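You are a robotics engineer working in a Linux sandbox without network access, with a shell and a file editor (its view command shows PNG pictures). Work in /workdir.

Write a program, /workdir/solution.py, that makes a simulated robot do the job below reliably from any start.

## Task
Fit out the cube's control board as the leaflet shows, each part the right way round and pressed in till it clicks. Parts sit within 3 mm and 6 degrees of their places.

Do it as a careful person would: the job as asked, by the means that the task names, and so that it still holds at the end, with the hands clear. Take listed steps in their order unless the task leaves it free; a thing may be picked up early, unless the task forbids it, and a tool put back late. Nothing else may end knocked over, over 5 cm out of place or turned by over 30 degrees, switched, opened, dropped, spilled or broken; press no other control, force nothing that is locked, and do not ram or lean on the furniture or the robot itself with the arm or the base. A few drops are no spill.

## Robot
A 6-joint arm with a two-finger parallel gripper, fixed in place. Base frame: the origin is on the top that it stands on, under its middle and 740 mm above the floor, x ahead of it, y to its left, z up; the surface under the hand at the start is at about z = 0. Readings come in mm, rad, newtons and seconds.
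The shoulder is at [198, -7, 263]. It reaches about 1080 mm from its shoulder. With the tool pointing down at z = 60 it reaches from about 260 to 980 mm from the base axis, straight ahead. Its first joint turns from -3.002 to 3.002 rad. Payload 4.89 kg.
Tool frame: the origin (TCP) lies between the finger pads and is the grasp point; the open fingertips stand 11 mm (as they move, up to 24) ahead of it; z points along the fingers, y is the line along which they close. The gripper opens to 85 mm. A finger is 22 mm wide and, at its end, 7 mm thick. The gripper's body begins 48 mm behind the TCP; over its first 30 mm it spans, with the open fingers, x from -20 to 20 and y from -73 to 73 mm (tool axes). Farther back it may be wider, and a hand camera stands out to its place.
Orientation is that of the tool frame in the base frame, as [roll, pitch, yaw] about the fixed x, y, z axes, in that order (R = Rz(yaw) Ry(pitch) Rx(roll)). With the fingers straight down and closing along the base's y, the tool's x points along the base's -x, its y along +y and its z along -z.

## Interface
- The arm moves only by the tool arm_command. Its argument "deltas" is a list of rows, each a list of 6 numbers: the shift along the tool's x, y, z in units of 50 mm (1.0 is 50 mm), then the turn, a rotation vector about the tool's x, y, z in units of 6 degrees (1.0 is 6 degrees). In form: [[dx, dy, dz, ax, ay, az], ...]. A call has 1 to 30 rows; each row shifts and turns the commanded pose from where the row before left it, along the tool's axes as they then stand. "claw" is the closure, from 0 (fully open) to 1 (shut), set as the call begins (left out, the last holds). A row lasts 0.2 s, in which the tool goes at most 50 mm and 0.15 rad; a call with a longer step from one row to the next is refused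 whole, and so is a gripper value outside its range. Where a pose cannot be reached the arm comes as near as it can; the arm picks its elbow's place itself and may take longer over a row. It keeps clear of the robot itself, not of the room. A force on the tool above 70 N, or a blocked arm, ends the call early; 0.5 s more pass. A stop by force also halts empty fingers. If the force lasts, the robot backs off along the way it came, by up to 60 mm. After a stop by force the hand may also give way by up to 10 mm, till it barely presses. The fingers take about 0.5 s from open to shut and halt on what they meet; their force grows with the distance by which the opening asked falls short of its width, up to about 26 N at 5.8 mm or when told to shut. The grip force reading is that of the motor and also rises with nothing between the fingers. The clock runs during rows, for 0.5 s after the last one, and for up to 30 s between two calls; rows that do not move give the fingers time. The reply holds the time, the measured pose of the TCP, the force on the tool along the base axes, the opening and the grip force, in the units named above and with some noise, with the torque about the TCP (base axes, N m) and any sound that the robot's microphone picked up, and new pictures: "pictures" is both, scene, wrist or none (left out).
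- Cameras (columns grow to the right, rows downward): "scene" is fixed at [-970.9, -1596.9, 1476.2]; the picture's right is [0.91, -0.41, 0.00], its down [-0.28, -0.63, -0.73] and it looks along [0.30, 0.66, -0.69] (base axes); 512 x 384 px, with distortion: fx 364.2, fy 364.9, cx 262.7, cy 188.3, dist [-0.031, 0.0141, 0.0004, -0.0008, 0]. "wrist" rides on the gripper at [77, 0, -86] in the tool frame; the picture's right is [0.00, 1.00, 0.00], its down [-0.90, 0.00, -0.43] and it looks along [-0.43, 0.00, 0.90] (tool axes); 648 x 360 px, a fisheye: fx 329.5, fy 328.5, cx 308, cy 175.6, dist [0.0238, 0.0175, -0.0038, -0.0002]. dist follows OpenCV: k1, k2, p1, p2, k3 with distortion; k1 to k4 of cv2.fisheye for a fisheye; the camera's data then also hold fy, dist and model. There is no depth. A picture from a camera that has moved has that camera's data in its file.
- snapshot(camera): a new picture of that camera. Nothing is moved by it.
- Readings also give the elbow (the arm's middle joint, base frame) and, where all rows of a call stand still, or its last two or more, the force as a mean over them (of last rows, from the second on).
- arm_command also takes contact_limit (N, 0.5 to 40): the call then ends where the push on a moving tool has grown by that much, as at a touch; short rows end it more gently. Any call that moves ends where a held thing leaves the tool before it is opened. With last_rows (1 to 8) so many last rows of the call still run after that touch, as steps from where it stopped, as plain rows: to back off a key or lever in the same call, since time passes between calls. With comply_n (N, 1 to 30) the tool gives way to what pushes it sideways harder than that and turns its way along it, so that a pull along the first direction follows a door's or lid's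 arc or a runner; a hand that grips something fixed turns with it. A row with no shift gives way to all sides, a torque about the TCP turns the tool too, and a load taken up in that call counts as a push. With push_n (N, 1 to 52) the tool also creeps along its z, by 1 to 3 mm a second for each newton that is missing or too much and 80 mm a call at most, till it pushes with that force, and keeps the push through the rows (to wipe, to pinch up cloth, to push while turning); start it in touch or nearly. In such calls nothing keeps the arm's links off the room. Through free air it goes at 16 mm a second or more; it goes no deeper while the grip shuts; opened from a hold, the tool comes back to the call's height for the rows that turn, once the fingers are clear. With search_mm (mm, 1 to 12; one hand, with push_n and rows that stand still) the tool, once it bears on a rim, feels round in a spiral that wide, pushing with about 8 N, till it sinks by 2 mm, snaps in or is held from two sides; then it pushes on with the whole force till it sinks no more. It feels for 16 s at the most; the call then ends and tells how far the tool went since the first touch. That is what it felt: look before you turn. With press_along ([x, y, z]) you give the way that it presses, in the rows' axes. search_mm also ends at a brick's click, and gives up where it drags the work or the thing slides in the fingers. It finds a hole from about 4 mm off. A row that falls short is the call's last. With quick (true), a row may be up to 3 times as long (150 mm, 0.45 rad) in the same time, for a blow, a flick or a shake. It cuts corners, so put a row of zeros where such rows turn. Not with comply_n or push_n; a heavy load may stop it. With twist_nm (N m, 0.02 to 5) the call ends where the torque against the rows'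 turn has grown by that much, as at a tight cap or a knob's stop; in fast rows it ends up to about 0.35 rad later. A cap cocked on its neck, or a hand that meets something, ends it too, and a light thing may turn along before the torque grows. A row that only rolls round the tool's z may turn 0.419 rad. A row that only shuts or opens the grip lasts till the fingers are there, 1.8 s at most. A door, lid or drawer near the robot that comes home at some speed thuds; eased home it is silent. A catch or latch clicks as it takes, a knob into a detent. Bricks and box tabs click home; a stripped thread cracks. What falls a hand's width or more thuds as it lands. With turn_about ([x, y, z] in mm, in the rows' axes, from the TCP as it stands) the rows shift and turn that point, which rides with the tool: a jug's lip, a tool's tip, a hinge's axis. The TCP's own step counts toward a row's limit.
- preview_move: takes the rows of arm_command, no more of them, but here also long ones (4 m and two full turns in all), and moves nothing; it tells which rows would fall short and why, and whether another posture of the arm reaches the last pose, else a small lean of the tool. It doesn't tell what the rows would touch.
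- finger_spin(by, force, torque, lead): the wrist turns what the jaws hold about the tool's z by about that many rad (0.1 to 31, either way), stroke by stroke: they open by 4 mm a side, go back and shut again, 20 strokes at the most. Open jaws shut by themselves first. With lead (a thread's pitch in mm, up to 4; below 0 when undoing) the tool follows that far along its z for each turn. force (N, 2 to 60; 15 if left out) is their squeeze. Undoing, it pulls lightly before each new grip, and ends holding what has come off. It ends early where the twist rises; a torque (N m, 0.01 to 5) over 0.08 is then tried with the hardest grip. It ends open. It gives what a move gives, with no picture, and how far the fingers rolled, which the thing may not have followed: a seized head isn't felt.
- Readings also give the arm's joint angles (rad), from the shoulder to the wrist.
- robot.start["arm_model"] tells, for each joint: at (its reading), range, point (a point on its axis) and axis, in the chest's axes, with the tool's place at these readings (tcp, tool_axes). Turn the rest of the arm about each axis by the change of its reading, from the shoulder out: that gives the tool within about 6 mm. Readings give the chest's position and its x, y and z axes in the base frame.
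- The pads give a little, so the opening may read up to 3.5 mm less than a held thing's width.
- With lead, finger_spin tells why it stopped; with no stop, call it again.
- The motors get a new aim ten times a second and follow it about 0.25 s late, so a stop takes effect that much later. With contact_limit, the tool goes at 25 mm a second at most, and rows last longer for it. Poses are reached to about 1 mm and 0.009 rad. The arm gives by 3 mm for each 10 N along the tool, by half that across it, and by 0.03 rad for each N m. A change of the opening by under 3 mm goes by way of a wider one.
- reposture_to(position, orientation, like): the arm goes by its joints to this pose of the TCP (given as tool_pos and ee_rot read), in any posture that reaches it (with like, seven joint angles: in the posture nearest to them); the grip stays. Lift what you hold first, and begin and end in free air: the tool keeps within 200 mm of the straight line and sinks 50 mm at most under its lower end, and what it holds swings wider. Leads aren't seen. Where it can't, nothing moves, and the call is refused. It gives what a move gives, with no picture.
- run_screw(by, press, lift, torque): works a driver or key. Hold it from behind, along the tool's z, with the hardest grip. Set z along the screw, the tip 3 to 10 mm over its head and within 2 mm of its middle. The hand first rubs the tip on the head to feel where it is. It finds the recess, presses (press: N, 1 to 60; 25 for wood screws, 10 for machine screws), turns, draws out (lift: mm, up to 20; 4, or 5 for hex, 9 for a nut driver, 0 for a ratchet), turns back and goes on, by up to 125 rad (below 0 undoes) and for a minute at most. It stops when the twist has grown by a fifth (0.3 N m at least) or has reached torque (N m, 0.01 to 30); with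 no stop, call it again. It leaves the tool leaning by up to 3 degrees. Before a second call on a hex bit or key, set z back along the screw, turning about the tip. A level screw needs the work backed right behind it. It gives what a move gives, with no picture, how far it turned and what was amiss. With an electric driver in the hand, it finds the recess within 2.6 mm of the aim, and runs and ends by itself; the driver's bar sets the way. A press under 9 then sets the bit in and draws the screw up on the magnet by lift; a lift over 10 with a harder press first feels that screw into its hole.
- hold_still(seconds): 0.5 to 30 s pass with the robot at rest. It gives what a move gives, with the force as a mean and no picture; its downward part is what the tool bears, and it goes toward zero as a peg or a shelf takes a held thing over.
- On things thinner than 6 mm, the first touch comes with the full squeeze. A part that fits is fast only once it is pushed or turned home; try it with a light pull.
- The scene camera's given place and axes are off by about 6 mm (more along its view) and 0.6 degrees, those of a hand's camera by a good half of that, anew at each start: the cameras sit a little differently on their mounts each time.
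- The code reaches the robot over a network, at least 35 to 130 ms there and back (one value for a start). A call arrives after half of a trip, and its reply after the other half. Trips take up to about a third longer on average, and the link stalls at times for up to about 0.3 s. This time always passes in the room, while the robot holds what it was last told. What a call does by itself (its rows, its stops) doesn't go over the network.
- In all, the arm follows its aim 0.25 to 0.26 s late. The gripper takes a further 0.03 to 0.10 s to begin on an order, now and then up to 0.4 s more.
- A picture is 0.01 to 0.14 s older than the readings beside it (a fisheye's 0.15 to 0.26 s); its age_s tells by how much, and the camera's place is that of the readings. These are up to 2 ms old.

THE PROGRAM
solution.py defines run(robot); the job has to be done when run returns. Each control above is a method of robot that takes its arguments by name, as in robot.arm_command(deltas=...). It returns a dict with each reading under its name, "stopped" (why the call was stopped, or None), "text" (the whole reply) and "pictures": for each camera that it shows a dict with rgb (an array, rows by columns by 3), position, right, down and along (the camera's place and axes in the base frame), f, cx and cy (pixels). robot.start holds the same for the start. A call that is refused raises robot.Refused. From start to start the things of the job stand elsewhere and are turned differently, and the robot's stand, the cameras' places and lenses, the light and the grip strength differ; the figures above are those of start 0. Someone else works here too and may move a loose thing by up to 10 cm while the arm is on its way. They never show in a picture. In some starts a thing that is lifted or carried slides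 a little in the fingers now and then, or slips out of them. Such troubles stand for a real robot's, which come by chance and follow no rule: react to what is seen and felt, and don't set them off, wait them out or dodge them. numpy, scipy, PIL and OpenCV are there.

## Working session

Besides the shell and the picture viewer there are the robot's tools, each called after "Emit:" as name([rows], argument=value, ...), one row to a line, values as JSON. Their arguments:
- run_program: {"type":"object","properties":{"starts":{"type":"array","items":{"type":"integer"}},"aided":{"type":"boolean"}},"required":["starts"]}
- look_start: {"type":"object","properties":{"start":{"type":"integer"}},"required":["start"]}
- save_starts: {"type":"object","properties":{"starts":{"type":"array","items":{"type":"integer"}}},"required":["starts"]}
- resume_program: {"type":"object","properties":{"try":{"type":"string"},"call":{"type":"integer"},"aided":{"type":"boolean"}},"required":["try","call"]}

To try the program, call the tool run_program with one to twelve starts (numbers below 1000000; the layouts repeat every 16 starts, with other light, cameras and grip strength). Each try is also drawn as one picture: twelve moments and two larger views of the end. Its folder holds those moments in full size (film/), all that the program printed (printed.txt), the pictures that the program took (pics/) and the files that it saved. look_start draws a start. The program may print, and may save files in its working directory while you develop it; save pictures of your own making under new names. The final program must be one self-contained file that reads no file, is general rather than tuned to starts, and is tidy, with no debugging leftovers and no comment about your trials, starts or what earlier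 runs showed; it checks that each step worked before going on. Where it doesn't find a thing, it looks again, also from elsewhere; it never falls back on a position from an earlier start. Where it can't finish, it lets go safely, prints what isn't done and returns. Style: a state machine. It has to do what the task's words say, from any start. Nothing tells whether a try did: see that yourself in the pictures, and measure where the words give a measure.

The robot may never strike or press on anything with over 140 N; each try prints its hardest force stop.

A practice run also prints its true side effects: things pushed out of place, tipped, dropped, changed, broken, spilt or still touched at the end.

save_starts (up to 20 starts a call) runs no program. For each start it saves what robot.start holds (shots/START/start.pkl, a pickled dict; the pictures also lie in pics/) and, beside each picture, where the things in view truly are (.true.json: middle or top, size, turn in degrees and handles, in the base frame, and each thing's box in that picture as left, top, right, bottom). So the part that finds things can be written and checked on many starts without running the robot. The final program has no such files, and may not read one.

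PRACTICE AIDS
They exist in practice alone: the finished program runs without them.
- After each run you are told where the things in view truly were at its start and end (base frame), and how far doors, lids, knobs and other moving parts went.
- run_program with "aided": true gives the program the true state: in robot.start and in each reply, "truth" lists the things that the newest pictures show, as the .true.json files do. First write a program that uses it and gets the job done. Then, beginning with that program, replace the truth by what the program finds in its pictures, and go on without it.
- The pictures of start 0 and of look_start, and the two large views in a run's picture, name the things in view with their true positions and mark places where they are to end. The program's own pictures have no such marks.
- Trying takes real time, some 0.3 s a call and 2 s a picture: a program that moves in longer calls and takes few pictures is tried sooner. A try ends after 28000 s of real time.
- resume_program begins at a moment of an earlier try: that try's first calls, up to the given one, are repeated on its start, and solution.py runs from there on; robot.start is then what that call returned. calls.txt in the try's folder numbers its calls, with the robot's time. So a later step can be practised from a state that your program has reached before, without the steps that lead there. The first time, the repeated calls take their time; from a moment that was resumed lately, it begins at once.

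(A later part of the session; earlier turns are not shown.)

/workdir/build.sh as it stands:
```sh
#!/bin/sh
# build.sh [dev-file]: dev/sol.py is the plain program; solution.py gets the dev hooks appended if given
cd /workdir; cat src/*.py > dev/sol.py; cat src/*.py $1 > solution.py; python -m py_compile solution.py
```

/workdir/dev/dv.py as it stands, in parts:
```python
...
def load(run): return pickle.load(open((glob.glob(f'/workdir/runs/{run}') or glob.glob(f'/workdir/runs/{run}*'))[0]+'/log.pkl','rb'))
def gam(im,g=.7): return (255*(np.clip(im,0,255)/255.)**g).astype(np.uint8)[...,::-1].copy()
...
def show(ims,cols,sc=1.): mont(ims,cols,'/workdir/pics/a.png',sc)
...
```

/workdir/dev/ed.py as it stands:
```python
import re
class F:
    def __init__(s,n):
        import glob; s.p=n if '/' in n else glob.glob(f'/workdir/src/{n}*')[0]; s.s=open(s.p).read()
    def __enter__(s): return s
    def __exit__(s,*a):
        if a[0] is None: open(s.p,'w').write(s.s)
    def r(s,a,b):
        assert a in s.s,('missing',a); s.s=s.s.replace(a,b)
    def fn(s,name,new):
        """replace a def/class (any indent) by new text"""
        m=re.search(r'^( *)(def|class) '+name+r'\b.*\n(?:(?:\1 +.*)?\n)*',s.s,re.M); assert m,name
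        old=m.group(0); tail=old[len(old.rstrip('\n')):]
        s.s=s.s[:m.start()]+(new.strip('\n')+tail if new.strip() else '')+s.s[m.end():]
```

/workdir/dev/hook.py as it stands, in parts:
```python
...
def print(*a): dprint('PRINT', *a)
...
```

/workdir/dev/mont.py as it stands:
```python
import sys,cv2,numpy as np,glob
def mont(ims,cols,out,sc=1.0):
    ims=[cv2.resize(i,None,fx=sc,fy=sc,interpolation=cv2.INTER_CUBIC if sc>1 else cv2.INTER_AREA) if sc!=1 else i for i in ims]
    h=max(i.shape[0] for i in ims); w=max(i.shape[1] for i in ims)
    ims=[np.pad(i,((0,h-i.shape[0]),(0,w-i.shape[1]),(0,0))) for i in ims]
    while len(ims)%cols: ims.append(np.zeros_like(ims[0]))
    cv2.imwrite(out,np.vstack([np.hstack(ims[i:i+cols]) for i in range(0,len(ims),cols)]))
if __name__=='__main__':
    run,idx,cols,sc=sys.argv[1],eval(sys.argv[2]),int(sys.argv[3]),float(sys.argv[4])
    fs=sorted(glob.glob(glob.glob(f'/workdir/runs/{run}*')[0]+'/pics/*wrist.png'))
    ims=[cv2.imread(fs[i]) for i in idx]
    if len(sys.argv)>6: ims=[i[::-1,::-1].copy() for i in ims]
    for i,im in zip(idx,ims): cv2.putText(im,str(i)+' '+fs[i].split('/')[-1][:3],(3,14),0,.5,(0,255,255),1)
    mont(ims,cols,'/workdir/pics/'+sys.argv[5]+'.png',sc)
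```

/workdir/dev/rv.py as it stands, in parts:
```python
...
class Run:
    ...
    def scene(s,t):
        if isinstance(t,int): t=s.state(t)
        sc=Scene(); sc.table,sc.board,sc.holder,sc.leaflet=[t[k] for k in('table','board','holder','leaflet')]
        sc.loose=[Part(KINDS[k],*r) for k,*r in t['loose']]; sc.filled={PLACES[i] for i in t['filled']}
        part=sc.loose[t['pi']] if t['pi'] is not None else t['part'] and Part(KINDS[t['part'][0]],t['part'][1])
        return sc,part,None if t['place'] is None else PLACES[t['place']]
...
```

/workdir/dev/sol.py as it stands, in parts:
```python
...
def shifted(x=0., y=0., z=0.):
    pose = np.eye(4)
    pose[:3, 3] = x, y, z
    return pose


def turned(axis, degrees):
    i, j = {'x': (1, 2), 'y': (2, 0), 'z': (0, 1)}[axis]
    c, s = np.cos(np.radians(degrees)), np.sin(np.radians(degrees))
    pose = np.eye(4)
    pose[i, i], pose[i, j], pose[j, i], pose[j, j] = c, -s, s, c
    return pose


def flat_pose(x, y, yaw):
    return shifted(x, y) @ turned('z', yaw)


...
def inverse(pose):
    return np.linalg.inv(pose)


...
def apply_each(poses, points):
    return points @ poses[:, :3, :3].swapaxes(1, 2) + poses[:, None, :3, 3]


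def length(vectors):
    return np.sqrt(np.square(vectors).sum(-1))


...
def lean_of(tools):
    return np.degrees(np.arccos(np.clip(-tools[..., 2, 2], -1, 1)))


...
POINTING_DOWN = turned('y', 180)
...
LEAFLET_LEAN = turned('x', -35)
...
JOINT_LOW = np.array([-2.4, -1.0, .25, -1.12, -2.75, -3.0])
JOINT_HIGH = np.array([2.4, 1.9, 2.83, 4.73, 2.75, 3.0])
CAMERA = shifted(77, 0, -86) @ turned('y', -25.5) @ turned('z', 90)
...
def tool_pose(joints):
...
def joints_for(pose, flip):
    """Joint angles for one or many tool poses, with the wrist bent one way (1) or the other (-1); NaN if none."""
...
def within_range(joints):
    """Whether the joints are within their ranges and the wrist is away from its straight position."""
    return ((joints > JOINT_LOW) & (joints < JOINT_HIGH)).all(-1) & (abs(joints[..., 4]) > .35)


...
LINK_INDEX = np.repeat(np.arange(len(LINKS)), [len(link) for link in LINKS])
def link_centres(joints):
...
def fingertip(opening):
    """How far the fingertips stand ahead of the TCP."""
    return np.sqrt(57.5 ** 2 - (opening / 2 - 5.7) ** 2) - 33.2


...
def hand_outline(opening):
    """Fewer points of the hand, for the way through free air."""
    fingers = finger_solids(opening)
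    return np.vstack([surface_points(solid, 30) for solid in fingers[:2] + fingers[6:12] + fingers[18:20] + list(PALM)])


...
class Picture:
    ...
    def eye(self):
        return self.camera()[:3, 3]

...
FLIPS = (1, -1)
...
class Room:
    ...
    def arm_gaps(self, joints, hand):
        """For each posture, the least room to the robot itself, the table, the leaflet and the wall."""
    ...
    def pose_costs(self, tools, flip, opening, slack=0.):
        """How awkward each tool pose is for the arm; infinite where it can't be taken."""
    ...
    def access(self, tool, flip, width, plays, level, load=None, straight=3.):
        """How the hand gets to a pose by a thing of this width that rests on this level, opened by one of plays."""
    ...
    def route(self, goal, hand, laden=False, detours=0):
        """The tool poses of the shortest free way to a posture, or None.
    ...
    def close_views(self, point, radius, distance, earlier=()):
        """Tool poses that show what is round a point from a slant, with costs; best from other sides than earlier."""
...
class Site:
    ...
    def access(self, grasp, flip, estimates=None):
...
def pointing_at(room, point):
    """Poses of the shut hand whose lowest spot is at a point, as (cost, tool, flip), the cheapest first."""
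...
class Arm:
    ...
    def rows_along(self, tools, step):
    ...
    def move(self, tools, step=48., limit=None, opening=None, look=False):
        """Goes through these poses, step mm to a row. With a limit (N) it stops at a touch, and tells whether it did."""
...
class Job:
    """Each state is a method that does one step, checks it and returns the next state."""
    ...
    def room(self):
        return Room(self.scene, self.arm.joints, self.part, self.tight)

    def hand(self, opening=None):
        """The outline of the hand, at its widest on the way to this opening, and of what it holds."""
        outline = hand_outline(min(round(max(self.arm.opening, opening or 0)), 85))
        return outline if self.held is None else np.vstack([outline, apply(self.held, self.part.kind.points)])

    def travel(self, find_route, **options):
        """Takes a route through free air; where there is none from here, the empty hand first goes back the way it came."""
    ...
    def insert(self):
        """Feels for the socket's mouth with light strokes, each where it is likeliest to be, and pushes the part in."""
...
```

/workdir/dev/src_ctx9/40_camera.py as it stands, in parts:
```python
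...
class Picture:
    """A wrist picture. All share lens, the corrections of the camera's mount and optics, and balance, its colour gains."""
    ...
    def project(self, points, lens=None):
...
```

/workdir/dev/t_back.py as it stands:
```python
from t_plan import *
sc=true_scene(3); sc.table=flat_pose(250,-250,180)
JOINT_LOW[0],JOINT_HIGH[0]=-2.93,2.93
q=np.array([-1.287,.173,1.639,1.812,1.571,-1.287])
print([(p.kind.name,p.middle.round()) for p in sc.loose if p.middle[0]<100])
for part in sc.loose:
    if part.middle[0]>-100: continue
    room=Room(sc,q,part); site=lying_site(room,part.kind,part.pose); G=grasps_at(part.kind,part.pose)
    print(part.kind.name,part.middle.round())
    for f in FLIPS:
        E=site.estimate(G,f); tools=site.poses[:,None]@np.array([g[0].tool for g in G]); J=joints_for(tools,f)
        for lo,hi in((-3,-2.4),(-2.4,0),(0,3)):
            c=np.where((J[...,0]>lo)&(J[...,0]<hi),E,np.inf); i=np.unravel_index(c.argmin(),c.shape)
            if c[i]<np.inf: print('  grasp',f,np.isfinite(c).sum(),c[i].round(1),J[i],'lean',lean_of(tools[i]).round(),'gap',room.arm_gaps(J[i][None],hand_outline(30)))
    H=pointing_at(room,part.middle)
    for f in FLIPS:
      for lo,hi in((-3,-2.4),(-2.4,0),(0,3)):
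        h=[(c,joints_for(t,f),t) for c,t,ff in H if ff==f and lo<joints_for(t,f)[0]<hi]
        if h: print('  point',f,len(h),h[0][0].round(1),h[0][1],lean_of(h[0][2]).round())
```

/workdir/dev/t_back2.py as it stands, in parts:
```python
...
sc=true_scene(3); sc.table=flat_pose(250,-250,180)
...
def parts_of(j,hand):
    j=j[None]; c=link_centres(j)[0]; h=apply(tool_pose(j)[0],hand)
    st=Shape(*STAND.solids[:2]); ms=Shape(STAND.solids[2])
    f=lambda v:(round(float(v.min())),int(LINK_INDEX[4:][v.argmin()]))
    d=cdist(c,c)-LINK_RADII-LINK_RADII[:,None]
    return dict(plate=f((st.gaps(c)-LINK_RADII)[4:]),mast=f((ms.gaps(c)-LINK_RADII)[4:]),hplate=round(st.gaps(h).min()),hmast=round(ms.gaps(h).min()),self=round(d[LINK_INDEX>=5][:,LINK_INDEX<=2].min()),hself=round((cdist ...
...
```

```bash
cd /workdir/dev && cat > t_back4.py <<'E'
from t_back2 import *
JOINT_LOW[0],JOINT_HIGH[0]=-2.55,2.2
Rr=np.array([(turned('z',a)@turned('y',l)@turned('z',r)@POINTING_DOWN)[:3,:3] for a in range(0,360,6) for l in range(0,70,5) for r in (0,180)])
def best(p,off=0,op=25):
    T=np.tile(np.eye(4),(len(Rr),1,1)); T[:,:3,:3]=Rr; out=(-99,)
    for o in {off,-off}:
      T[:,:3,3]=p-(fingertip(op)-6)*Rr[:,:,2]+o*Rr[:,:,1]
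      for f in FLIPS:
        J=joints_for(T,f); ok=within_range(J)&(apply_each(T,hand_outline(op)[hand_outline(op)[:,2]<-20])[...,2].min(1)>2); J=J[ok]
        if len(J):
            g=room.arm_gaps(J,hand_outline(op)); i=g.argmax()
            if g[i]>out[0]: out=(g[i],J[i],lean_of(T[ok][i]))
    return out
if __name__=='__main__':
  for y in range(120,-400,-40):
    print(y,' '.join('%4d%s'%(b[0],'+-'[int(b[1][0]<0)] if len(b)>1 else ' ') for x in (-130,-141,-160,-180,-220,-260) for b in [best(np.array((x,y,9.)))]))
  for off in (0,15,30):
    b=best(np.array((-141,-43,9.)),off,25+2*off); print(off,b,parts_of(b[1],hand_outline(25+2*off)))
E
python t_back4.py
```

```text
120   24+   24+   25+   25+   26+   26+
80   12+   13+   13+   13+   26+   26+
40   -3+    1+    5+    8+   20+   21+
0   -8+   -4+    5+    8+   12+   13+
-40  -16+   -9+   -2+    1+    7+    5+
-80  -16+  -14+   -9+   -1+    0+   -2+
-120   -7-   -6-   -1-    0-    8-    0-
-160    1-    3-    5-    7-   22-   13-
-200   16-   16-   21-   23-   26-   25-
-240   26-   26-   26-   26-   26-   26-
-280   26-   26-   26-   26-   26-   26-
-320   26-   26-   26-   26-   26-   26-
-360   26-   26-   26-   26-   26-   26-
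0 (np.float64(-9.780309949536814), array([2.08, 0.53, 2.64, 2.23, 1.33, 0.17]), np.float64(54.999999999999986)) {'plate': (2, 7), 'mast': (-6, 1), 'hplate': -10, 'hmast': 126, 'self': 56, 'hself': 71, 'table': (26, 7)}
15 (np.float64(-10.74940085492706), array([2.12, 0.6 , 2.57, 2.14, 1.28, 0.18]), np.float64(59.999999999999986)) {'plate': (18, 7), 'mast': (-11, 1), 'hplate': -9, 'hmast': 126, 'self': 79, 'hself': 88, 'table': (12, 7)}
30 (np.float64(-12.204828218068727), array([2.12, 0.57, 2.64, 2.3 , 1.21, 0.27]), np.float64(54.999999999999986)) {'plate': (17, 7), 'mast': (-11, 1), 'hplate': -12, 'hmast': 124, 'self': 55, 'hself': 86, 'table': (18, 7)}
```

```bash
cd /workdir && cat > dev/x_back.py <<'E'

def run(robot):
    job = Job(robot); sc = job.scene; arm = job.arm
    sc.table = flat_pose(250, -250, 180); sc.leaflet = flat_pose(253, -509, -179) @ shifted(0, -96.5) @ LEAFLET_LEAN; sc.board = flat_pose(270, -250, 180)
    def go(q): job.travel(lambda room: room.route(np.array(q), job.hand()))
    def prev(q, n=28):
        Q = np.linspace(arm.joints, q, n + 1)[1:]
        rows = arm.rows_along(list(tool_pose(Q)), 48)
        o = robot.preview_move(deltas=rows)
        print(np.round(arm.joints, 2), '->', q, len(rows), o['text'][:700])
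    q = [1.8, .2, 1.8, 2.0, 1.57, 0]
    go(q); prev([2.92] + q[1:])
    arm.move([], opening=25)
    q1 = np.array([1.9, 0.53, 2.54, 2.13, 1.33, 0.17]); arm.move(list(tool_pose(np.linspace(arm.joints, q1 - (0, .3, 0, .3, 0, 0), 10))))
    print(arm.tool[:3, 3])
    prev([2.32, .23, 2.54, 1.83, 1.33, .17])
    robot.snapshot(camera='scene')
    q = [-1.9, .95, 1.0, -1.0, -2.0, 0]
    go(q); prev([-2.74] + q[1:])
E
./build.sh dev/x_back.py
```

```text
(no output)
```

Emit:
run_program(starts=[3], aided=true)

```text
start 3: the program crashed; ended at 21 s after 6 calls; force stops 0; side effects: none; picture: runs/041_start3/film.png
truly, at the start (base frame, mm): control board middle [270.0, -250.0, 19.0], turned 180.0 degrees; black processor module middle [563.0, -466.0, 7.0], turned 168.0 degrees; green regulator module middle [553.0, -273.0, 11.0], turned 45.0 degrees; purple gyro module middle [216.0, -94.0, 7.0], turned 91.0 degrees; blue radio module middle [667.0, -137.0, 7.0], turned 61.0 degrees; white display module middle [685.0, -348.0, 8.0], turned 139.0 degrees; red driver module middle [518.0, -390.0, 13.0], turned -122.0 degrees; red driver module middle [364.0, -72.0, 13.0], turned -111.0 degrees; red driver module middle [508.0, -143.0, 13.0], turned -172.0 degrees; yellow fuse middle [248.0, -45.0, 2.0], turned -24.0 degrees; yellow fuse middle [307.0, -88.0, 2.0], turned -154.0 degrees; green terminal block middle [328.0, -373.0, 12.0], turned -104.0 degrees; green terminal block middle [176.0, -29.0, 7.0], turned -141.0 degrees; green terminal block middle [21.0, -259.0, 22.0], turned 114.0 degrees; orange terminal block middle [58.0, -388.0, 7.0], turned 19.0 degrees; teal relay middle [201.0, -376.0, 13.0], turned 107.0 degrees
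truly, at the end (base frame, mm): control board middle [270.0, -250.0, 19.0], turned 180.0 degrees; black processor module middle [563.0, -466.0, 7.0], turned 168.0 degrees; green regulator module middle [553.0, -273.0, 11.0], turned 45.0 degrees; blue radio module middle [667.0, -137.0, 7.0], turned 61.0 degrees; white display module middle [685.0, -348.0, 8.0], turned 139.0 degrees; red driver module middle [518.0, -390.0, 13.0], turned -122.0 degrees; red driver module middle [364.0, -72.0, 13.0], turned -111.0 degrees; red driver module middle [508.0, -143.0, 13.0], turned -172.0 degrees; yellow fuse middle [-142.0, -190.0, 2.0], turned 140.0 degrees; grey knob middle [-141.0, -43.0, 8.0], turned 36.0 degrees; grey knob middle [-119.0, -288.0, 8.0], turned 154.0 degrees; connector holder middle [3.0, -215.0, 9.0], turned 180.0 degrees
[ 1.8   0.2   1.8   2.    1.57 -0.01] -> [2.92, 0.2, 1.8, 2.0, 1.57, 0] 28 every row is in reach
Traceback (most recent call last):
  File "solution.py", line 2254, in run
    q1 = np.array([1.9, 0.53, 2.54, 2.13, 1.33, 0.17]); arm.move(list(tool_pose(np.linspace(arm.joints, q1 - (0, .3, 0, .3, 0, 0), 10))))
                                                        ~~~~~~~~^^^^^^^^^^^^^^^^^^^^^^^^^^^^^^^^^^^^^^^^^^^^^^^^^^^^^^^^^^^^^^^^^^^^^^^^^
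  File "solution.py", line 1726, in move
    raise Setback(self.stopped or 'the arm fell short of a pose')
<run_path>.Setback: the arm fell short of a pose
```

```bash
cd /workdir && cat > dev/x_back.py <<'E'

def run(robot):
    job = Job(robot); sc = job.scene; arm = job.arm
    sc.table = flat_pose(250, -250, 180); sc.leaflet = flat_pose(253, -509, -179) @ shifted(0, -96.5) @ LEAFLET_LEAN; sc.board = flat_pose(270, -250, 180)
    def go(q): job.travel(lambda room: room.route(np.array(q), job.hand()))
    def prev(q, n=24):
        Q = np.linspace(arm.joints, q, n + 1)[1:]
        rows = arm.rows_along(list(tool_pose(Q)), 48)
        o = robot.preview_move(deltas=rows)
        print(np.round(arm.joints, 2), '->', q, len(rows), o['text'][:700])
    q = [1.8, .2, 1.8, 2.0, 1.57, 0]
    go(q)
    arm.move([], opening=25)
    prev([1.9, .23, 2.54, 1.83, 1.33, .17])
    prev([2.08, 0.53, 2.64, 2.23, 1.33, 0.17])
    prev([2.05, 0.67, 2.53, 2.06, 1.32, 1.97])
    q = [-1.9, .95, 1.0, -1.0, -2.0, 0]
    go(q); prev([-2.74] + q[1:])
E
./build.sh dev/x_back.py; cd dev; python - <<'E'
from t_back2 import *
for j in np.linspace([1.8, .2, 1.8, 2.0, 1.57, 0],[1.9, .23, 2.54, 1.83, 1.33, .17],7): print(j,tool_pose(j)[:3,3],parts_of(j,hand_outline(25)))
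E
```

```text
[1.8  0.2  1.8  2.   1.57 0.  ] [-193.57  496.24  274.4 ] {'plate': (91, 1), 'mast': (32, 1), 'hplate': 374, 'hmast': 545, 'self': 246, 'hself': 100, 'table': (166, 1)}
[1.82 0.21 1.92 1.97 1.53 0.03] [-196.42  430.74  217.25] {'plate': (91, 1), 'mast': (29, 1), 'hplate': 308, 'hmast': 496, 'self': 233, 'hself': 104, 'table': (166, 1)}
[1.83 0.21 2.05 1.94 1.49 0.06] [-195.39  358.75  170.1 ] {'plate': (91, 1), 'mast': (27, 1), 'hplate': 225, 'hmast': 441, 'self': 213, 'hself': 107, 'table': (166, 1)}
[1.85 0.22 2.17 1.92 1.45 0.09] [-190.58  281.98  133.68] {'plate': (91, 1), 'mast': (25, 1), 'hplate': 142, 'hmast': 382, 'self': 189, 'hself': 111, 'table': (166, 1)}
[1.87 0.22 2.29 1.89 1.41 0.11] [-182.23  202.21  108.48] {'plate': (91, 1), 'mast': (22, 1), 'hplate': 66, 'hmast': 320, 'self': 161, 'hself': 115, 'table': (147, 7)}
[1.88 0.23 2.42 1.86 1.37 0.14] [-170.7   121.19   94.67] {'plate': (91, 1), 'mast': (20, 1), 'hplate': 20, 'hmast': 244, 'self': 128, 'hself': 105, 'table': (118, 7)}
[1.9  0.23 2.54 1.83 1.33 0.17] [-156.47   40.61   92.2 ] {'plate': (39, 7), 'mast': (18, 1), 'hplate': -3, 'hmast': 161, 'self': 92, 'hself': 51, 'table': (99, 7)}
```

Emit:
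run_program(starts=[3], aided=true)

```text
start 3: the program crashed; ended at 37 s after 11 calls; force stops 1, the hardest at 87 N; side effects: board leaflet is still touched; picture: runs/042_start3/film.png
truly, at the start (base frame, mm): control board middle [270.0, -250.0, 19.0], turned 180.0 degrees; black processor module middle [563.0, -466.0, 7.0], turned 168.0 degrees; green regulator module middle [553.0, -273.0, 11.0], turned 45.0 degrees; purple gyro module middle [216.0, -94.0, 7.0], turned 91.0 degrees; blue radio module middle [667.0, -137.0, 7.0], turned 61.0 degrees; white display module middle [685.0, -348.0, 8.0], turned 139.0 degrees; red driver module middle [518.0, -390.0, 13.0], turned -122.0 degrees; red driver module middle [364.0, -72.0, 13.0], turned -111.0 degrees; red driver module middle [508.0, -143.0, 13.0], turned -172.0 degrees; yellow fuse middle [248.0, -45.0, 2.0], turned -24.0 degrees; yellow fuse middle [307.0, -88.0, 2.0], turned -154.0 degrees; green terminal block middle [328.0, -373.0, 12.0], turned -104.0 degrees; green terminal block middle [176.0, -29.0, 7.0], turned -141.0 degrees; green terminal block middle [21.0, -259.0, 22.0], turned 114.0 degrees; orange terminal block middle [58.0, -388.0, 7.0], turned 19.0 degrees; teal relay middle [201.0, -376.0, 13.0], turned 107.0 degrees
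truly, at the end (base frame, mm): control board middle [270.0, -250.0, 19.0], turned 180.0 degrees; black processor module middle [563.0, -466.0, 7.0], turned 168.0 degrees; green regulator module middle [553.0, -273.0, 11.0], turned 45.0 degrees; blue radio module middle [667.0, -137.0, 7.0], turned 61.0 degrees; white display module middle [685.0, -348.0, 8.0], turned 139.0 degrees; red driver module middle [518.0, -390.0, 13.0], turned -122.0 degrees; red driver module middle [364.0, -72.0, 13.0], turned -111.0 degrees; red driver module middle [508.0, -143.0, 13.0], turned -172.0 degrees; yellow fuse middle [-142.0, -190.0, 2.0], turned 140.0 degrees; grey knob middle [-119.0, -288.0, 8.0], turned 154.0 degrees; grey knob middle [-91.0, -358.0, 8.0], turned 35.0 degrees; leaflet middle [207.0, -494.0, 148.0], turned -156.0 degrees; connector holder middle [3.0, -215.0, 9.0], turned 180.0 degrees
[ 1.8   0.2   1.8   2.    1.57 -0.  ] -> [1.9, 0.23, 2.54, 1.83, 1.33, 0.17] 24 would fall short: row 23, 24 (row 23: the arm would meet the robot's body; short by 21.0 mm and 0.035 rad; no clear posture reaches the last pose from here; it does with the tool turned by [0.0, -0.157, 0.209] rad about the base axes)
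[ 1.8   0.2   1.8   2.    1.57 -0.  ] -> [2.08, 0.53, 2.64, 2.23, 1.33, 0.17] 24 would fall short: row 20, 21, 22, 23, 24 (row 20: the arm would meet the robot's body; short by 3.0 mm and 0.0 rad; no clear posture reaches the last pose from here; it does with the tool turned by [0.07, -0.297, 0.436] rad about the base axes)
[ 1.8   0.2   1.8   2.    1.57 -0.  ] -> [2.05, 0.67, 2.53, 2.06, 1.32, 1.97] 24 would fall short: row 23, 24 (row 23: the arm would meet the robot's body; short by 16.0 mm and 0.07 rad; no clear posture reaches the last pose from here; it does with the tool turned by [-0.244, -0.017, -0.07] rad about the base axes)
Traceback (most recent call last):
  File "solution.py", line 2258, in run
    go(q); prev([-2.74] + q[1:])
    ~~^^^
  File "solution.py", line 2245, in go
    def go(q): job.travel(lambda room: room.route(np.array(q), job.hand()))
               ~~~~~~~~~~^^^^^^^^^^^^^^^^^^^^^^^^^^^^^^^^^^^^^^^^^^^^^^^^^^
  File "solution.py", line 1787, in travel
    arm.move(route, **options)
    ~~~~~~~~^^^^^^^^^^^^^^^^^^
  File "solution.py", line 1726, in move
    raise Setback(self.stopped or 'the arm fell short of a pose')
<run_path>.Setback: stopped in row 2: the force on the tool passed its limit at 87 N (the readings are from after the stop); the commanded pose is now the measured one
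```

```bash
cd /workdir && cat > dev/x_back.py <<'E'

def run(robot):
    job = Job(robot); sc = job.scene; arm = job.arm
    sc.table = flat_pose(250, -250, 180); sc.leaflet = flat_pose(253, -509, -179) @ shifted(0, -96.5) @ LEAFLET_LEAN; sc.board = flat_pose(270, -250, 180)
    def go(q):
        assert job.room().arm_gaps(np.array([q]), job.hand())[0] > 15
        job.travel(lambda room: room.route(np.array(q), job.hand()))
    def prev(qs, n=24):
        Q = np.vstack([np.linspace(a, b, n // len(qs) + 1)[1:] for a, b in zip([arm.joints] + qs, qs)])
        rows = []; here = arm.tool
        for tool in tool_pose(Q):
            c, here = inverse(here) @ tool, tool
            rows.append(np.r_[c[:3, 3] / 50, np.degrees(Rotation.from_matrix(c[:3, :3]).as_rotvec()) / 6].tolist())
        o = robot.preview_move(deltas=rows)
        print(np.round(arm.joints, 2), '->', qs, len(rows), o['text'][:300])
    q = [1.8, .2, 1.6, 1.8, 1.57, 0]
    go(q)
    prev([[2.92] + q[1:]])
    for b in np.arange(1.9, 2.91, .1):
        arm.move(list(tool_pose(np.linspace(arm.joints, [b] + q[1:], 9))), step=8, limit=8)
        print(round(b, 2), np.round(arm.joints, 3), arm.force, arm.stopped)
        if arm.stopped or abs(arm.joints[0] - b) > .02: break
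        if abs(b - 2.4) < .01: robot.snapshot(camera='scene')
    prev([[2.9, 1.2, 1.0, 1.8, 1.57, 0]])
E
./build.sh dev/x_back.py
```

```text
(no output)
```

Emit:
run_program(starts=[3], aided=true)

```text
start 3: the program ran to its end; ended at 49 s after 17 calls; force stops 0; side effects: none; picture: runs/043_start3/film.png
truly, at the start (base frame, mm): control board middle [270.0, -250.0, 19.0], turned 180.0 degrees; black processor module middle [563.0, -466.0, 7.0], turned 168.0 degrees; green regulator module middle [553.0, -273.0, 11.0], turned 45.0 degrees; purple gyro module middle [216.0, -94.0, 7.0], turned 91.0 degrees; blue radio module middle [667.0, -137.0, 7.0], turned 61.0 degrees; white display module middle [685.0, -348.0, 8.0], turned 139.0 degrees; red driver module middle [518.0, -390.0, 13.0], turned -122.0 degrees; red driver module middle [364.0, -72.0, 13.0], turned -111.0 degrees; red driver module middle [508.0, -143.0, 13.0], turned -172.0 degrees; yellow fuse middle [248.0, -45.0, 2.0], turned -24.0 degrees; yellow fuse middle [307.0, -88.0, 2.0], turned -154.0 degrees; green terminal block middle [328.0, -373.0, 12.0], turned -104.0 degrees; green terminal block middle [176.0, -29.0, 7.0], turned -141.0 degrees; green terminal block middle [21.0, -259.0, 22.0], turned 114.0 degrees; orange terminal block middle [58.0, -388.0, 7.0], turned 19.0 degrees; teal relay middle [201.0, -376.0, 13.0], turned 107.0 degrees
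truly, at the end (base frame, mm): control board middle [270.0, -250.0, 19.0], turned 180.0 degrees; black processor module middle [563.0, -466.0, 7.0], turned 168.0 degrees; green regulator module middle [553.0, -273.0, 11.0], turned 45.0 degrees; blue radio module middle [667.0, -137.0, 7.0], turned 61.0 degrees; white display module middle [685.0, -348.0, 8.0], turned 139.0 degrees; red driver module middle [518.0, -390.0, 13.0], turned -122.0 degrees; red driver module middle [364.0, -72.0, 13.0], turned -111.0 degrees; red driver module middle [508.0, -143.0, 13.0], turned -172.0 degrees; yellow fuse middle [-142.0, -190.0, 2.0], turned 140.0 degrees; grey knob middle [-141.0, -43.0, 8.0], turned 36.0 degrees; long sleeve middle [-665.0, -273.0, 41.0], turned 180.0 degrees
[1.8  0.2  1.61 1.81 1.57 0.  ] -> [[2.92, 0.2, 1.6, 1.8, 1.57, 0]] 24 every row is in reach
1.9 [1.898 0.203 1.593 1.794 1.564 0.002] [ 0.4 -0.1  0.2] None
2.0 [ 2.     0.199  1.6    1.797  1.571 -0.006] [-0.5 -0.4 -0.9] None
2.1 [2.101e+00 1.990e-01 1.601e+00 1.801e+00 1.571e+00 2.000e-03] [-0.6  0.1  0.8] None
2.2 [ 2.197  0.2    1.599  1.797  1.567 -0.   ] [-0.5  0.3  0.2] None
2.3 [2.302e+00 2.000e-01 1.598e+00 1.798e+00 1.572e+00 1.000e-03] [0.8 0.9 0.2] None
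2.4 [ 2.399  0.201  1.599  1.798  1.567 -0.005] [ 0.  -0.1 -0.2] None
2.5 [2.5   0.202 1.597 1.799 1.572 0.008] [-0.3 -0.7 -0.8] None
2.6 [ 2.598  0.195  1.607  1.806  1.567 -0.005] [-0.4 -0.1 -1.1] None
2.7 [2.701e+00 2.000e-01 1.600e+00 1.800e+00 1.567e+00 2.000e-03] [-0.2  0.2 -0.4] None
2.8 [ 2.799  0.202  1.597  1.797  1.572 -0.003] [ 0.5  0.1 -0.4] None
2.9 [2.901 0.2   1.6   1.798 1.572 0.003] [0.2 0.4 0.5] None
[2.9  0.2  1.6  1.8  1.57 0.  ] -> [[2.9, 1.2, 1.0, 1.8, 1.57, 0]] 24 every row is in reach
```

```bash
cd /workdir/dev; python - <<'E'
from dv import *
fs=sorted(glob.glob('/workdir/runs/043_start3/pics/*scene.png'))[1:]+sorted(glob.glob('/workdir/runs/043_start3/film/*'))[3:11]
print(fs[:3],cv2.imread(fs[1]).shape)
show([cv2.resize(gam(cv2.resize(cv2.imread(f),(512,384))[0:190,130:330,::-1]),None,fx=2,fy=2,interpolation=cv2.INTER_CUBIC) for f in fs],3,1.)
E
```

```text
['/workdir/runs/043_start3/pics/016_scene.png', '/workdir/runs/043_start3/film/03_13s.png', '/workdir/runs/043_start3/film/04_18s.png'] (400, 640, 3)
```

View /workdir/pics/a.png

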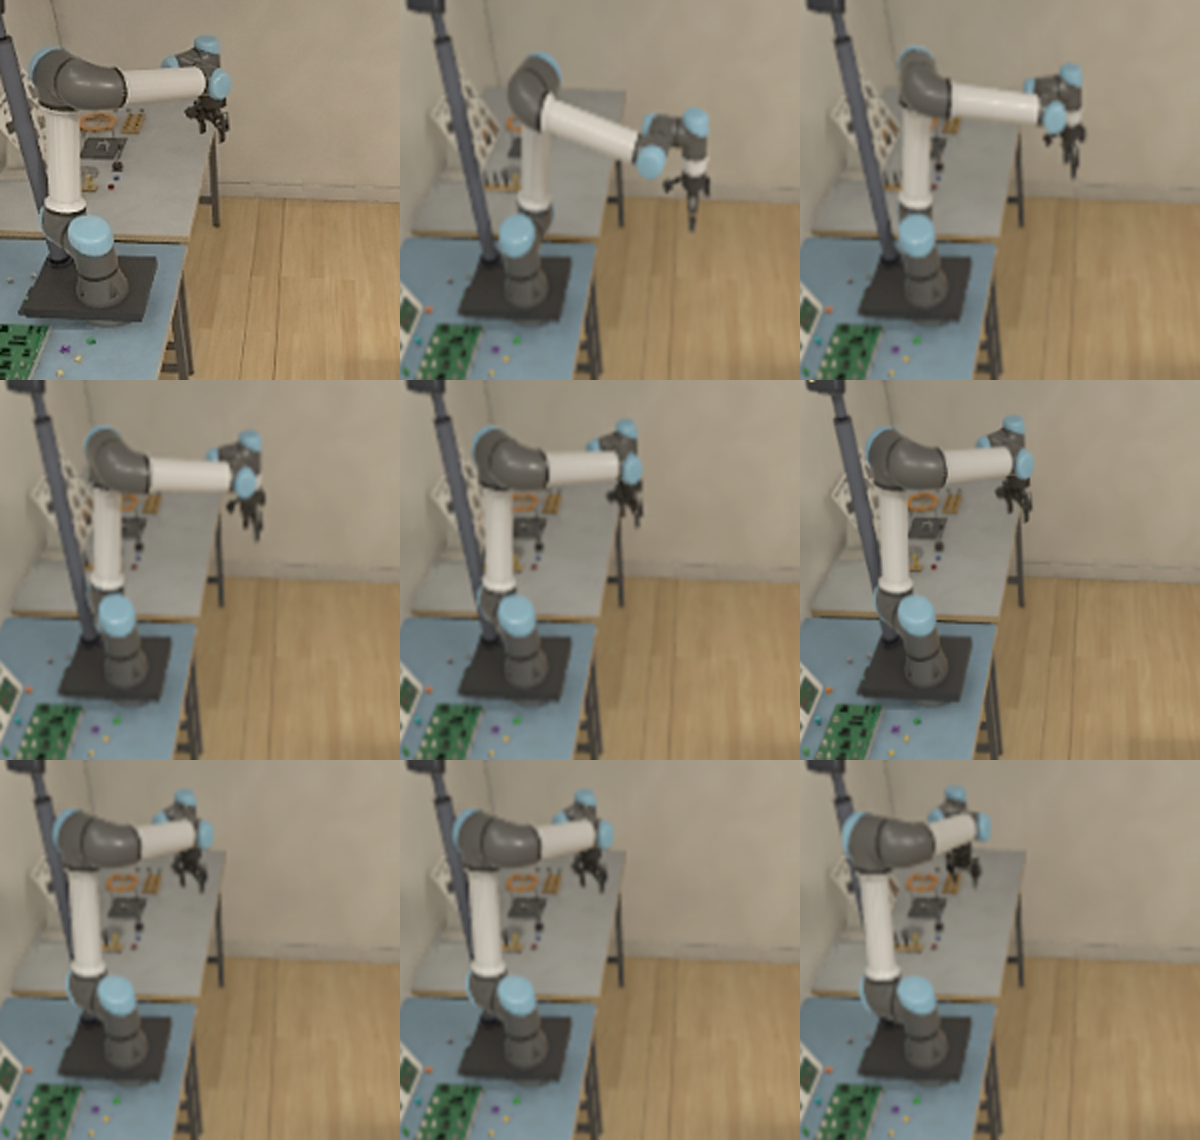

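```bash
cd /workdir/dev; cat > t_mast.py <<'E'
from dv import *
def proj(d,P):
    s=(np.array(P,float)-d['position'])@np.c_[d['right'],d['down'],d['along']]; sl=s[...,:2]/s[...,2:]
    return sl*np.polyval([d['dist'][1],d['dist'][0],1],length(sl)**2)[...,None]*(d['f'],d['fy'])+(d['cx'],d['cy'])
ims=[]
for s in (0,1,2,3,4,5,7,8):
    d=pickle.load(open(f'/workdir/shots/{s}/start.pkl','rb'))['pictures']['scene']
    P=proj(d,[(-85,-168,z) for z in range(100,1400,100)]); c=P[4].round().astype(int); x0,y0=np.clip(c[0]-50,0,412),np.clip(c[1]-100,0,184)
    im=cv2.resize(gam(d['rgb'][y0:y0+200,x0:x0+100]),None,fx=3,fy=3,interpolation=cv2.INTER_CUBIC)
    for p in P: cv2.circle(im,tuple(((p-(x0,y0)+.5)*3).astype(int).tolist()),2,(255,0,255),-1)
    ims.append(im)
show(ims,4,1.)
E
python t_mast.py
```

```text
(no output)
```

View /workdir/pics/a.png

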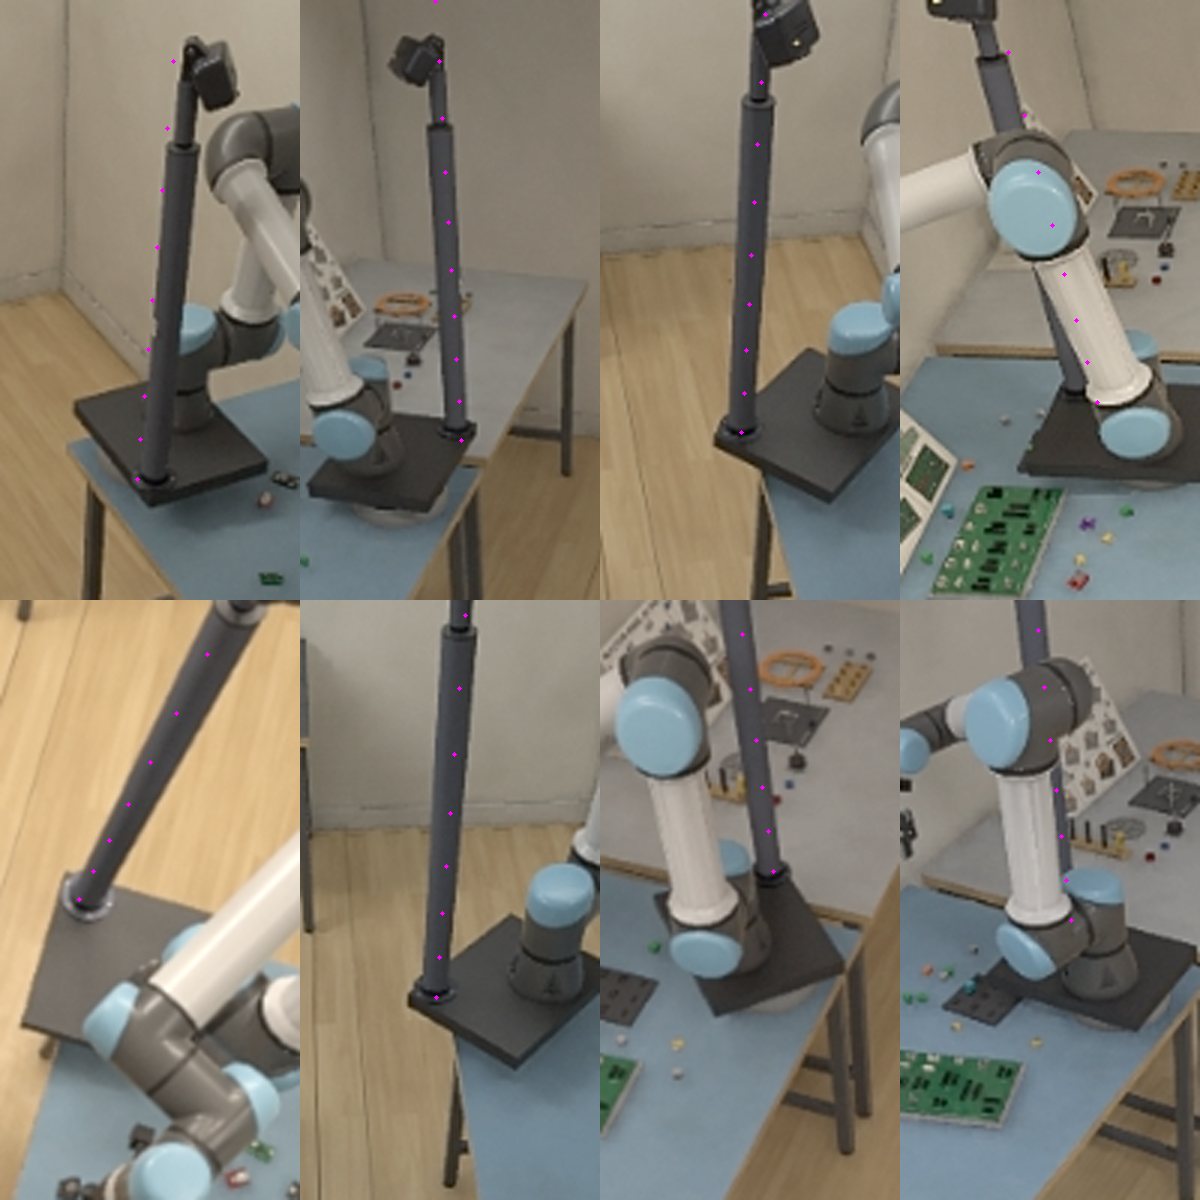

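```bash
cd /workdir/dev; sed -n 1,60p ../src/40_camera.py; cat > t_mast2.py <<'E'
from rv import *
R=Run('027_start3')
ims=[]
for f in ['006','011','016','023']:
    d=json.load(open(f'/workdir/runs/040_start3/pics/{f}_wrist.json')); d['rgb']=cv2.imread(f'/workdir/runs/040_start3/pics/{f}_wrist.png')[...,::-1]
    C=shifted(*d['position']); C[:3,:3]=np.c_[d['right'],d['down'],d['along']]; T=C@inverse(CAMERA)
    p=Picture(d,R.lens,R.balance,T,np.array([0,0,1.5,1.5,1.5,0]),85); im=gam(d['rgb'],.5)
    a=np.linspace(0,6.28,40); pts=[np.c_[-85+27*np.cos(a),-168+27*np.sin(a),0*a+z] for z in (105,200,300,400)]+[np.c_[112*np.cos(a),112*np.sin(a),0*a]]
    for z in (68,100):
        c=[(-116,-212,z),(150,-212,z),(150,133,z),(-116,133,z)]; pts+=[np.linspace(c[i-1],c[i],30) for i in range(4)]
    for q in p.project(np.vstack(pts)):
        if np.isfinite(q).all() and abs(q).max()<2000: cv2.circle(im,tuple(q.round().astype(int).tolist()),1,(255,0,255),-1)
    ims.append(im)
show(ims,2,1.)
E
python t_mast2.py
```

```text
# ------------------------------------------------------------------------------------ pictures

def local_mean(image, weights, reach, fallback=1e-3):
    """For each pixel, the weighted mean of the image within about reach pixels of it."""
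    size, shrink = image.shape[1::-1], min(2 / reach, 1)
    sums = cv2.resize(np.dstack([image * weights[..., None], weights]), None, None, shrink, shrink, cv2.INTER_AREA)
    sums = blur(sums, reach * shrink) + F32(fallback) * sums.mean((0, 1))
    return cv2.resize(sums[..., :3] / sums[..., 3:], size)


class Picture:
    """A wrist picture. All share lens, the corrections of the camera's mount and optics, and balance, its colour gains."""

    def __init__(self, data, lens, balance, tool, joints, opening):
        self.data, self.lens, self.balance = data, lens, balance
        self.tool, self.joints, self.opening = tool, joints, opening

    def camera(self, lens=None):
        lens = self.lens if lens is None else lens
        return self.tool @ CAMERA @ twisted(lens[:3], lens[3:6] / 100)

    @property
    def eye(self):
        return self.camera()[:3, 3]

    def project(self, points, lens=None):
        lens, data = self.lens if lens is None else lens, self.data
        seen = apply(inverse(self.camera(lens)), points)
        off_axis = np.maximum(length(seen[..., :2]), 1e-9)
        angle = np.minimum(np.arctan2(off_axis, seen[..., 2]), 1.7)
        spread = angle * (np.polyval([*data['dist'][::-1], 1], angle ** 2) + lens[9] / 100 * angle ** 2)
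        focal = np.array([data['f'], data['fy']]) + lens[6]
        return seen[..., :2] * (spread / off_axis)[..., None] * focal + (data['cx'] + lens[7], data['cy'] + lens[8])

    def sample(self, points):
        """The colours at a grid of points, and where these aren't hidden by the robot."""
        pixels = self.project(points).astype(F32)
        colours = cv2.remap(self.colours, pixels, None, cv2.INTER_CUBIC, borderMode=cv2.BORDER_REPLICATE)
        return np.maximum(colours, 0), cv2.remap(self.unhidden, pixels, None, cv2.INTER_NEAREST).astype(F32)

    def shows(self, points):
        pixels = self.project(points).astype(F32).reshape(1, -1, 2)
        return cv2.remap(self.unhidden, pixels, None, cv2.INTER_NEAREST).reshape(np.shape(points)[:-1]) > 0

    def unhidden(self):
        mask = np.ones(self.data['rgb'].shape[:2], np.uint8)
        bodies = [(self.tool, solid) for solid in finger_solids(self.opening)] + [(np.eye(4), solid) for solid in STAND.solids[:2]]
        for pose, solid in bodies:
            outline = self.project(apply(pose, surface_points(solid, max(np.subtract(solid.high, solid.low)) / 4)))
            cv2.fillConvexPoly(mask, cv2.convexHull(outline.round().astype(np.int32)), 0)
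        centres = np.vstack([link_centres(self.joints), MAST_CENTRES])
        radii = np.r_[LINK_RADII, np.full(len(MAST_CENTRES), MAST_RADIUS + 8)]
        sizes = self.data['f'] * 1.1 * np.arcsin(np.minimum(radii / length(centres - self.eye), 1))
        ahead = apply(inverse(self.camera()), centres)[:, 2] > 0
        for pixel, size in zip(self.project(centres[ahead]).astype(int), sizes[ahead]):
            cv2.circle(mask, pixel.tolist(), int(size), 0, -1)
        return cv2.erode(mask, np.ones((3, 3) if self.lens.any() else (15, 15)), borderValue=0)
```

View /workdir/pics/a.png

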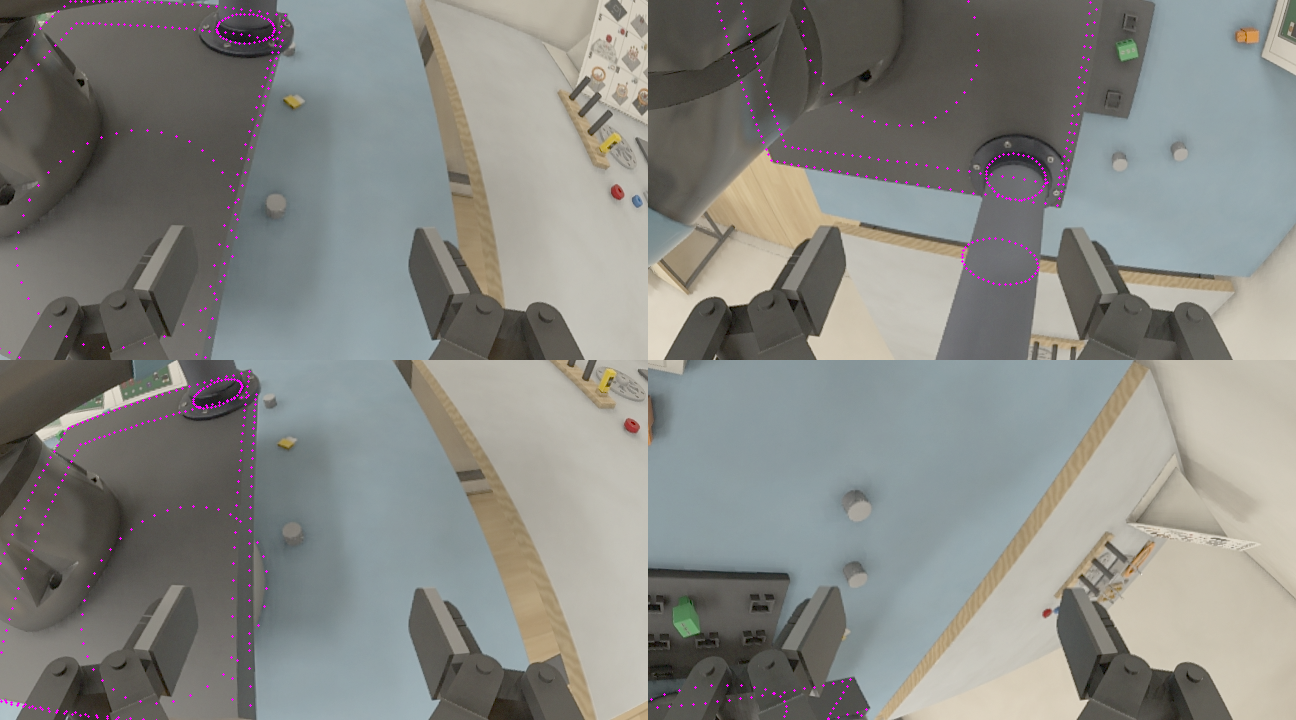

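```bash
cd /workdir/dev && python - <<'E'
import sys
sys.path.insert(0,'/workdir/dev')
from ed import F
with F('30') as f:
    f.r("JOINT_LOW = np.array([-2.4,", "JOINT_LOW = np.array([-2.55,")
    f.r("JOINT_HIGH = np.array([2.4,", "JOINT_HIGH = np.array([2.8,")
    f.r("centres, moving, wrist = link_centres(joints), LINK_INDEX >= 1, LINK_INDEX >= 5",
        "centres, moving, wrist = link_centres(joints), slice(9, None), LINK_INDEX >= 5  # the first balls always clear the stand")
E
sed -i 's/^JOINT_LOW\[0\].*//' t_back.py t_back2.py t_back4.py; python t_back4.py; python t_back.py
```

```text
120   26+   26+   26+   26+   26+   26+
80   26+   26+   26+   26+   26+   26+
40   13+   22+   26+   26+   26+   26+
0    5+   13+   26+   26+   26+   26+
-40    2+   12+   26+   26+   26+   26+
-80   12+   20+   26+   26+   26+   26+
-120    8+   13+   20+   26+   26+   26+
-160    5+    9+   13+   21+   26+   26+
-200   16-   16-   21-   23-   26+   25-
-240   26-   26-   26-   26-   26-   26-
-280   26-   26-   26-   26-   26-   26-
-320   26-   26-   26-   26-   26-   26-
-360   26-   26-   26-   26-   26-   26-
0 (np.float64(12.930806459917278), array([ 2.69,  0.96,  2.01, -0.96, -1.6 , -0.03]), np.float64(45.00000000000001)) {'plate': (80, 7), 'mast': (-16, 1), 'hplate': 13, 'hmast': 112, 'self': 131, 'hself': 98, 'table': (26, 6)}
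15 (np.float64(12.184072382211298), array([ 2.67,  0.96,  2.02, -0.95, -1.53,  0.04]), np.float64(45.00000000000001)) {'plate': (79, 7), 'mast': (-17, 1), 'hplate': 12, 'hmast': 107, 'self': 130, 'hself': 103, 'table': (23, 6)}
30 (np.float64(11.716812128636136), array([2.53, 0.57, 2.43, 2.05, 1.38, 0.13]), np.float64(54.999999999999986)) {'plate': (78, 7), 'mast': (-28, 1), 'hplate': 12, 'hmast': 114, 'self': 123, 'hself': 117, 'table': (18, 7)}
[('green block', array([  21., -259.,   22.])), ('orange block', array([  58., -388.,    7.])), ('fuse', array([-142., -190.,    2.])), ('knob', array([-119., -288.,    8.])), ('knob', array([ -91., -358.,    8.])), ('knob', array([-141.,  -43.,    8.]))]
fuse [-142. -190.    2.]
  point -1 5 7.4 [-2.39  0.96  1.83 -0.96 -2.11 -2.22] 45.0
knob [-119. -288.    8.]
  grasp 1 4 2.0 [-1.87  0.79  2.44  2.96  2.6   1.88] lean 60.0 gap [16.17]
  grasp -1 2 8.2 [-2.41  0.84  1.77 -0.94 -1.73 -0.35] lean 25.0 gap [0.62]
  grasp -1 21 1.9 [-2.39  0.9   1.71 -1.03 -1.75 -0.32] lean 30.0 gap [14.49]
  point -1 6 7.9 [-2.46  0.89  1.72 -1.06 -1.62 -1.93] 30.0
  point -1 19 3.5 [-2.02  0.89  1.84 -0.74 -2.3  -1.37] 45.0
knob [-141.  -43.    8.]
  grasp 1 4 2.8 [2.37 0.57 2.43 1.96 1.43 0.08] lean 60.0 gap [6.39]
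  grasp -1 9 2.7 [ 2.68  0.88  2.07 -0.89 -1.6  -0.03] lean 40.0 gap [8.25]
  point 1 14 2.8 [ 2.49  0.57  2.37  1.9   1.45 -1.76] 60.0
  point -1 12 4.6 [ 2.51  0.92  2.09 -0.91 -1.46 -1.72] 45.0
```

```bash
cd /workdir/dev && cat > t_back5.py <<'E'
from t_back2 import *
rng=np.random.default_rng(1); hand=hand_outline(30); goals=[]
for p in [(-141,-43,8),(-142,-190,4),(-119,-288,8),(-170,-220,5),(-180,-60,5)]:
    H=pointing_at(room,np.array(p,float))
    for i in rng.permutation(len(H))[:4]:
        c,t,f=H[i]; a=room.access(shifted(z=14)@t,f,0,(.1,),0)
        if a.cost<np.inf: goals.append((p,joints_for(shifted(*a.way[0])@a.tool,f),hand_outline(0)))
    tools,costs=room.close_views(np.array(p,float),15,175); hand=hand_outline(85)
    costs = np.where(apply_each(tools, hand)[..., 2].min(1) < room.floor, np.inf, costs)
    for f in FLIPS:
        c=costs+room.pose_costs(tools,f,85,-8)
        for i in np.argsort(c)[:2]:
            if c[i]<np.inf: goals.append((('v',*p,c[i].round(1).item()),joints_for(tools[i],f),hand))
if __name__=='__main__':
  for p,g,hand in goals:
    t0=time.time(); r=room.route(g,hand); s=''
    if r is None: r=room.route(g,hand,False,300); s='detour'
    print(p,g,room.arm_gaps(g[None],hand).round(),r and len(r),s,round(time.time()-t0,1),flush=True)
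E
python t_back5.py
```

```text
(-141, -43, 8) [ 2.49  0.41  2.25  1.62  1.46 -0.2 ] [10.] 43  0.0
(-141, -43, 8) [ 2.51  0.74  2.14 -1.04 -1.46  1.42] [15.] 108  0.1
('v', -141, -43, 8, 3.6) [ 2.66 -0.21  2.51  1.99  1.73 -1.85] [26.] None detour 219.7
('v', -141, -43, 8, 3.7) [ 2.72 -0.21  2.5   1.96  1.45  1.66] [26.] None detour 218.2
('v', -141, -43, 8, 3.5) [ 2.25  0.34  2.38 -0.69 -1.35 -0.92] [26.] 79  0.1
('v', -141, -43, 8, 3.6) [ 2.28  0.32  2.4  -0.7  -1.35 -1.24] [26.] 76  0.1
('v', -142, -190, 4, 5.7) [ 2.72 -0.11  2.5   1.72  1.34 -0.5 ] [23.] None detour 99.6
Still running in the background as job /tmp/bash_jobs.1000/2bc5897d4e37 (pid 13263).
```

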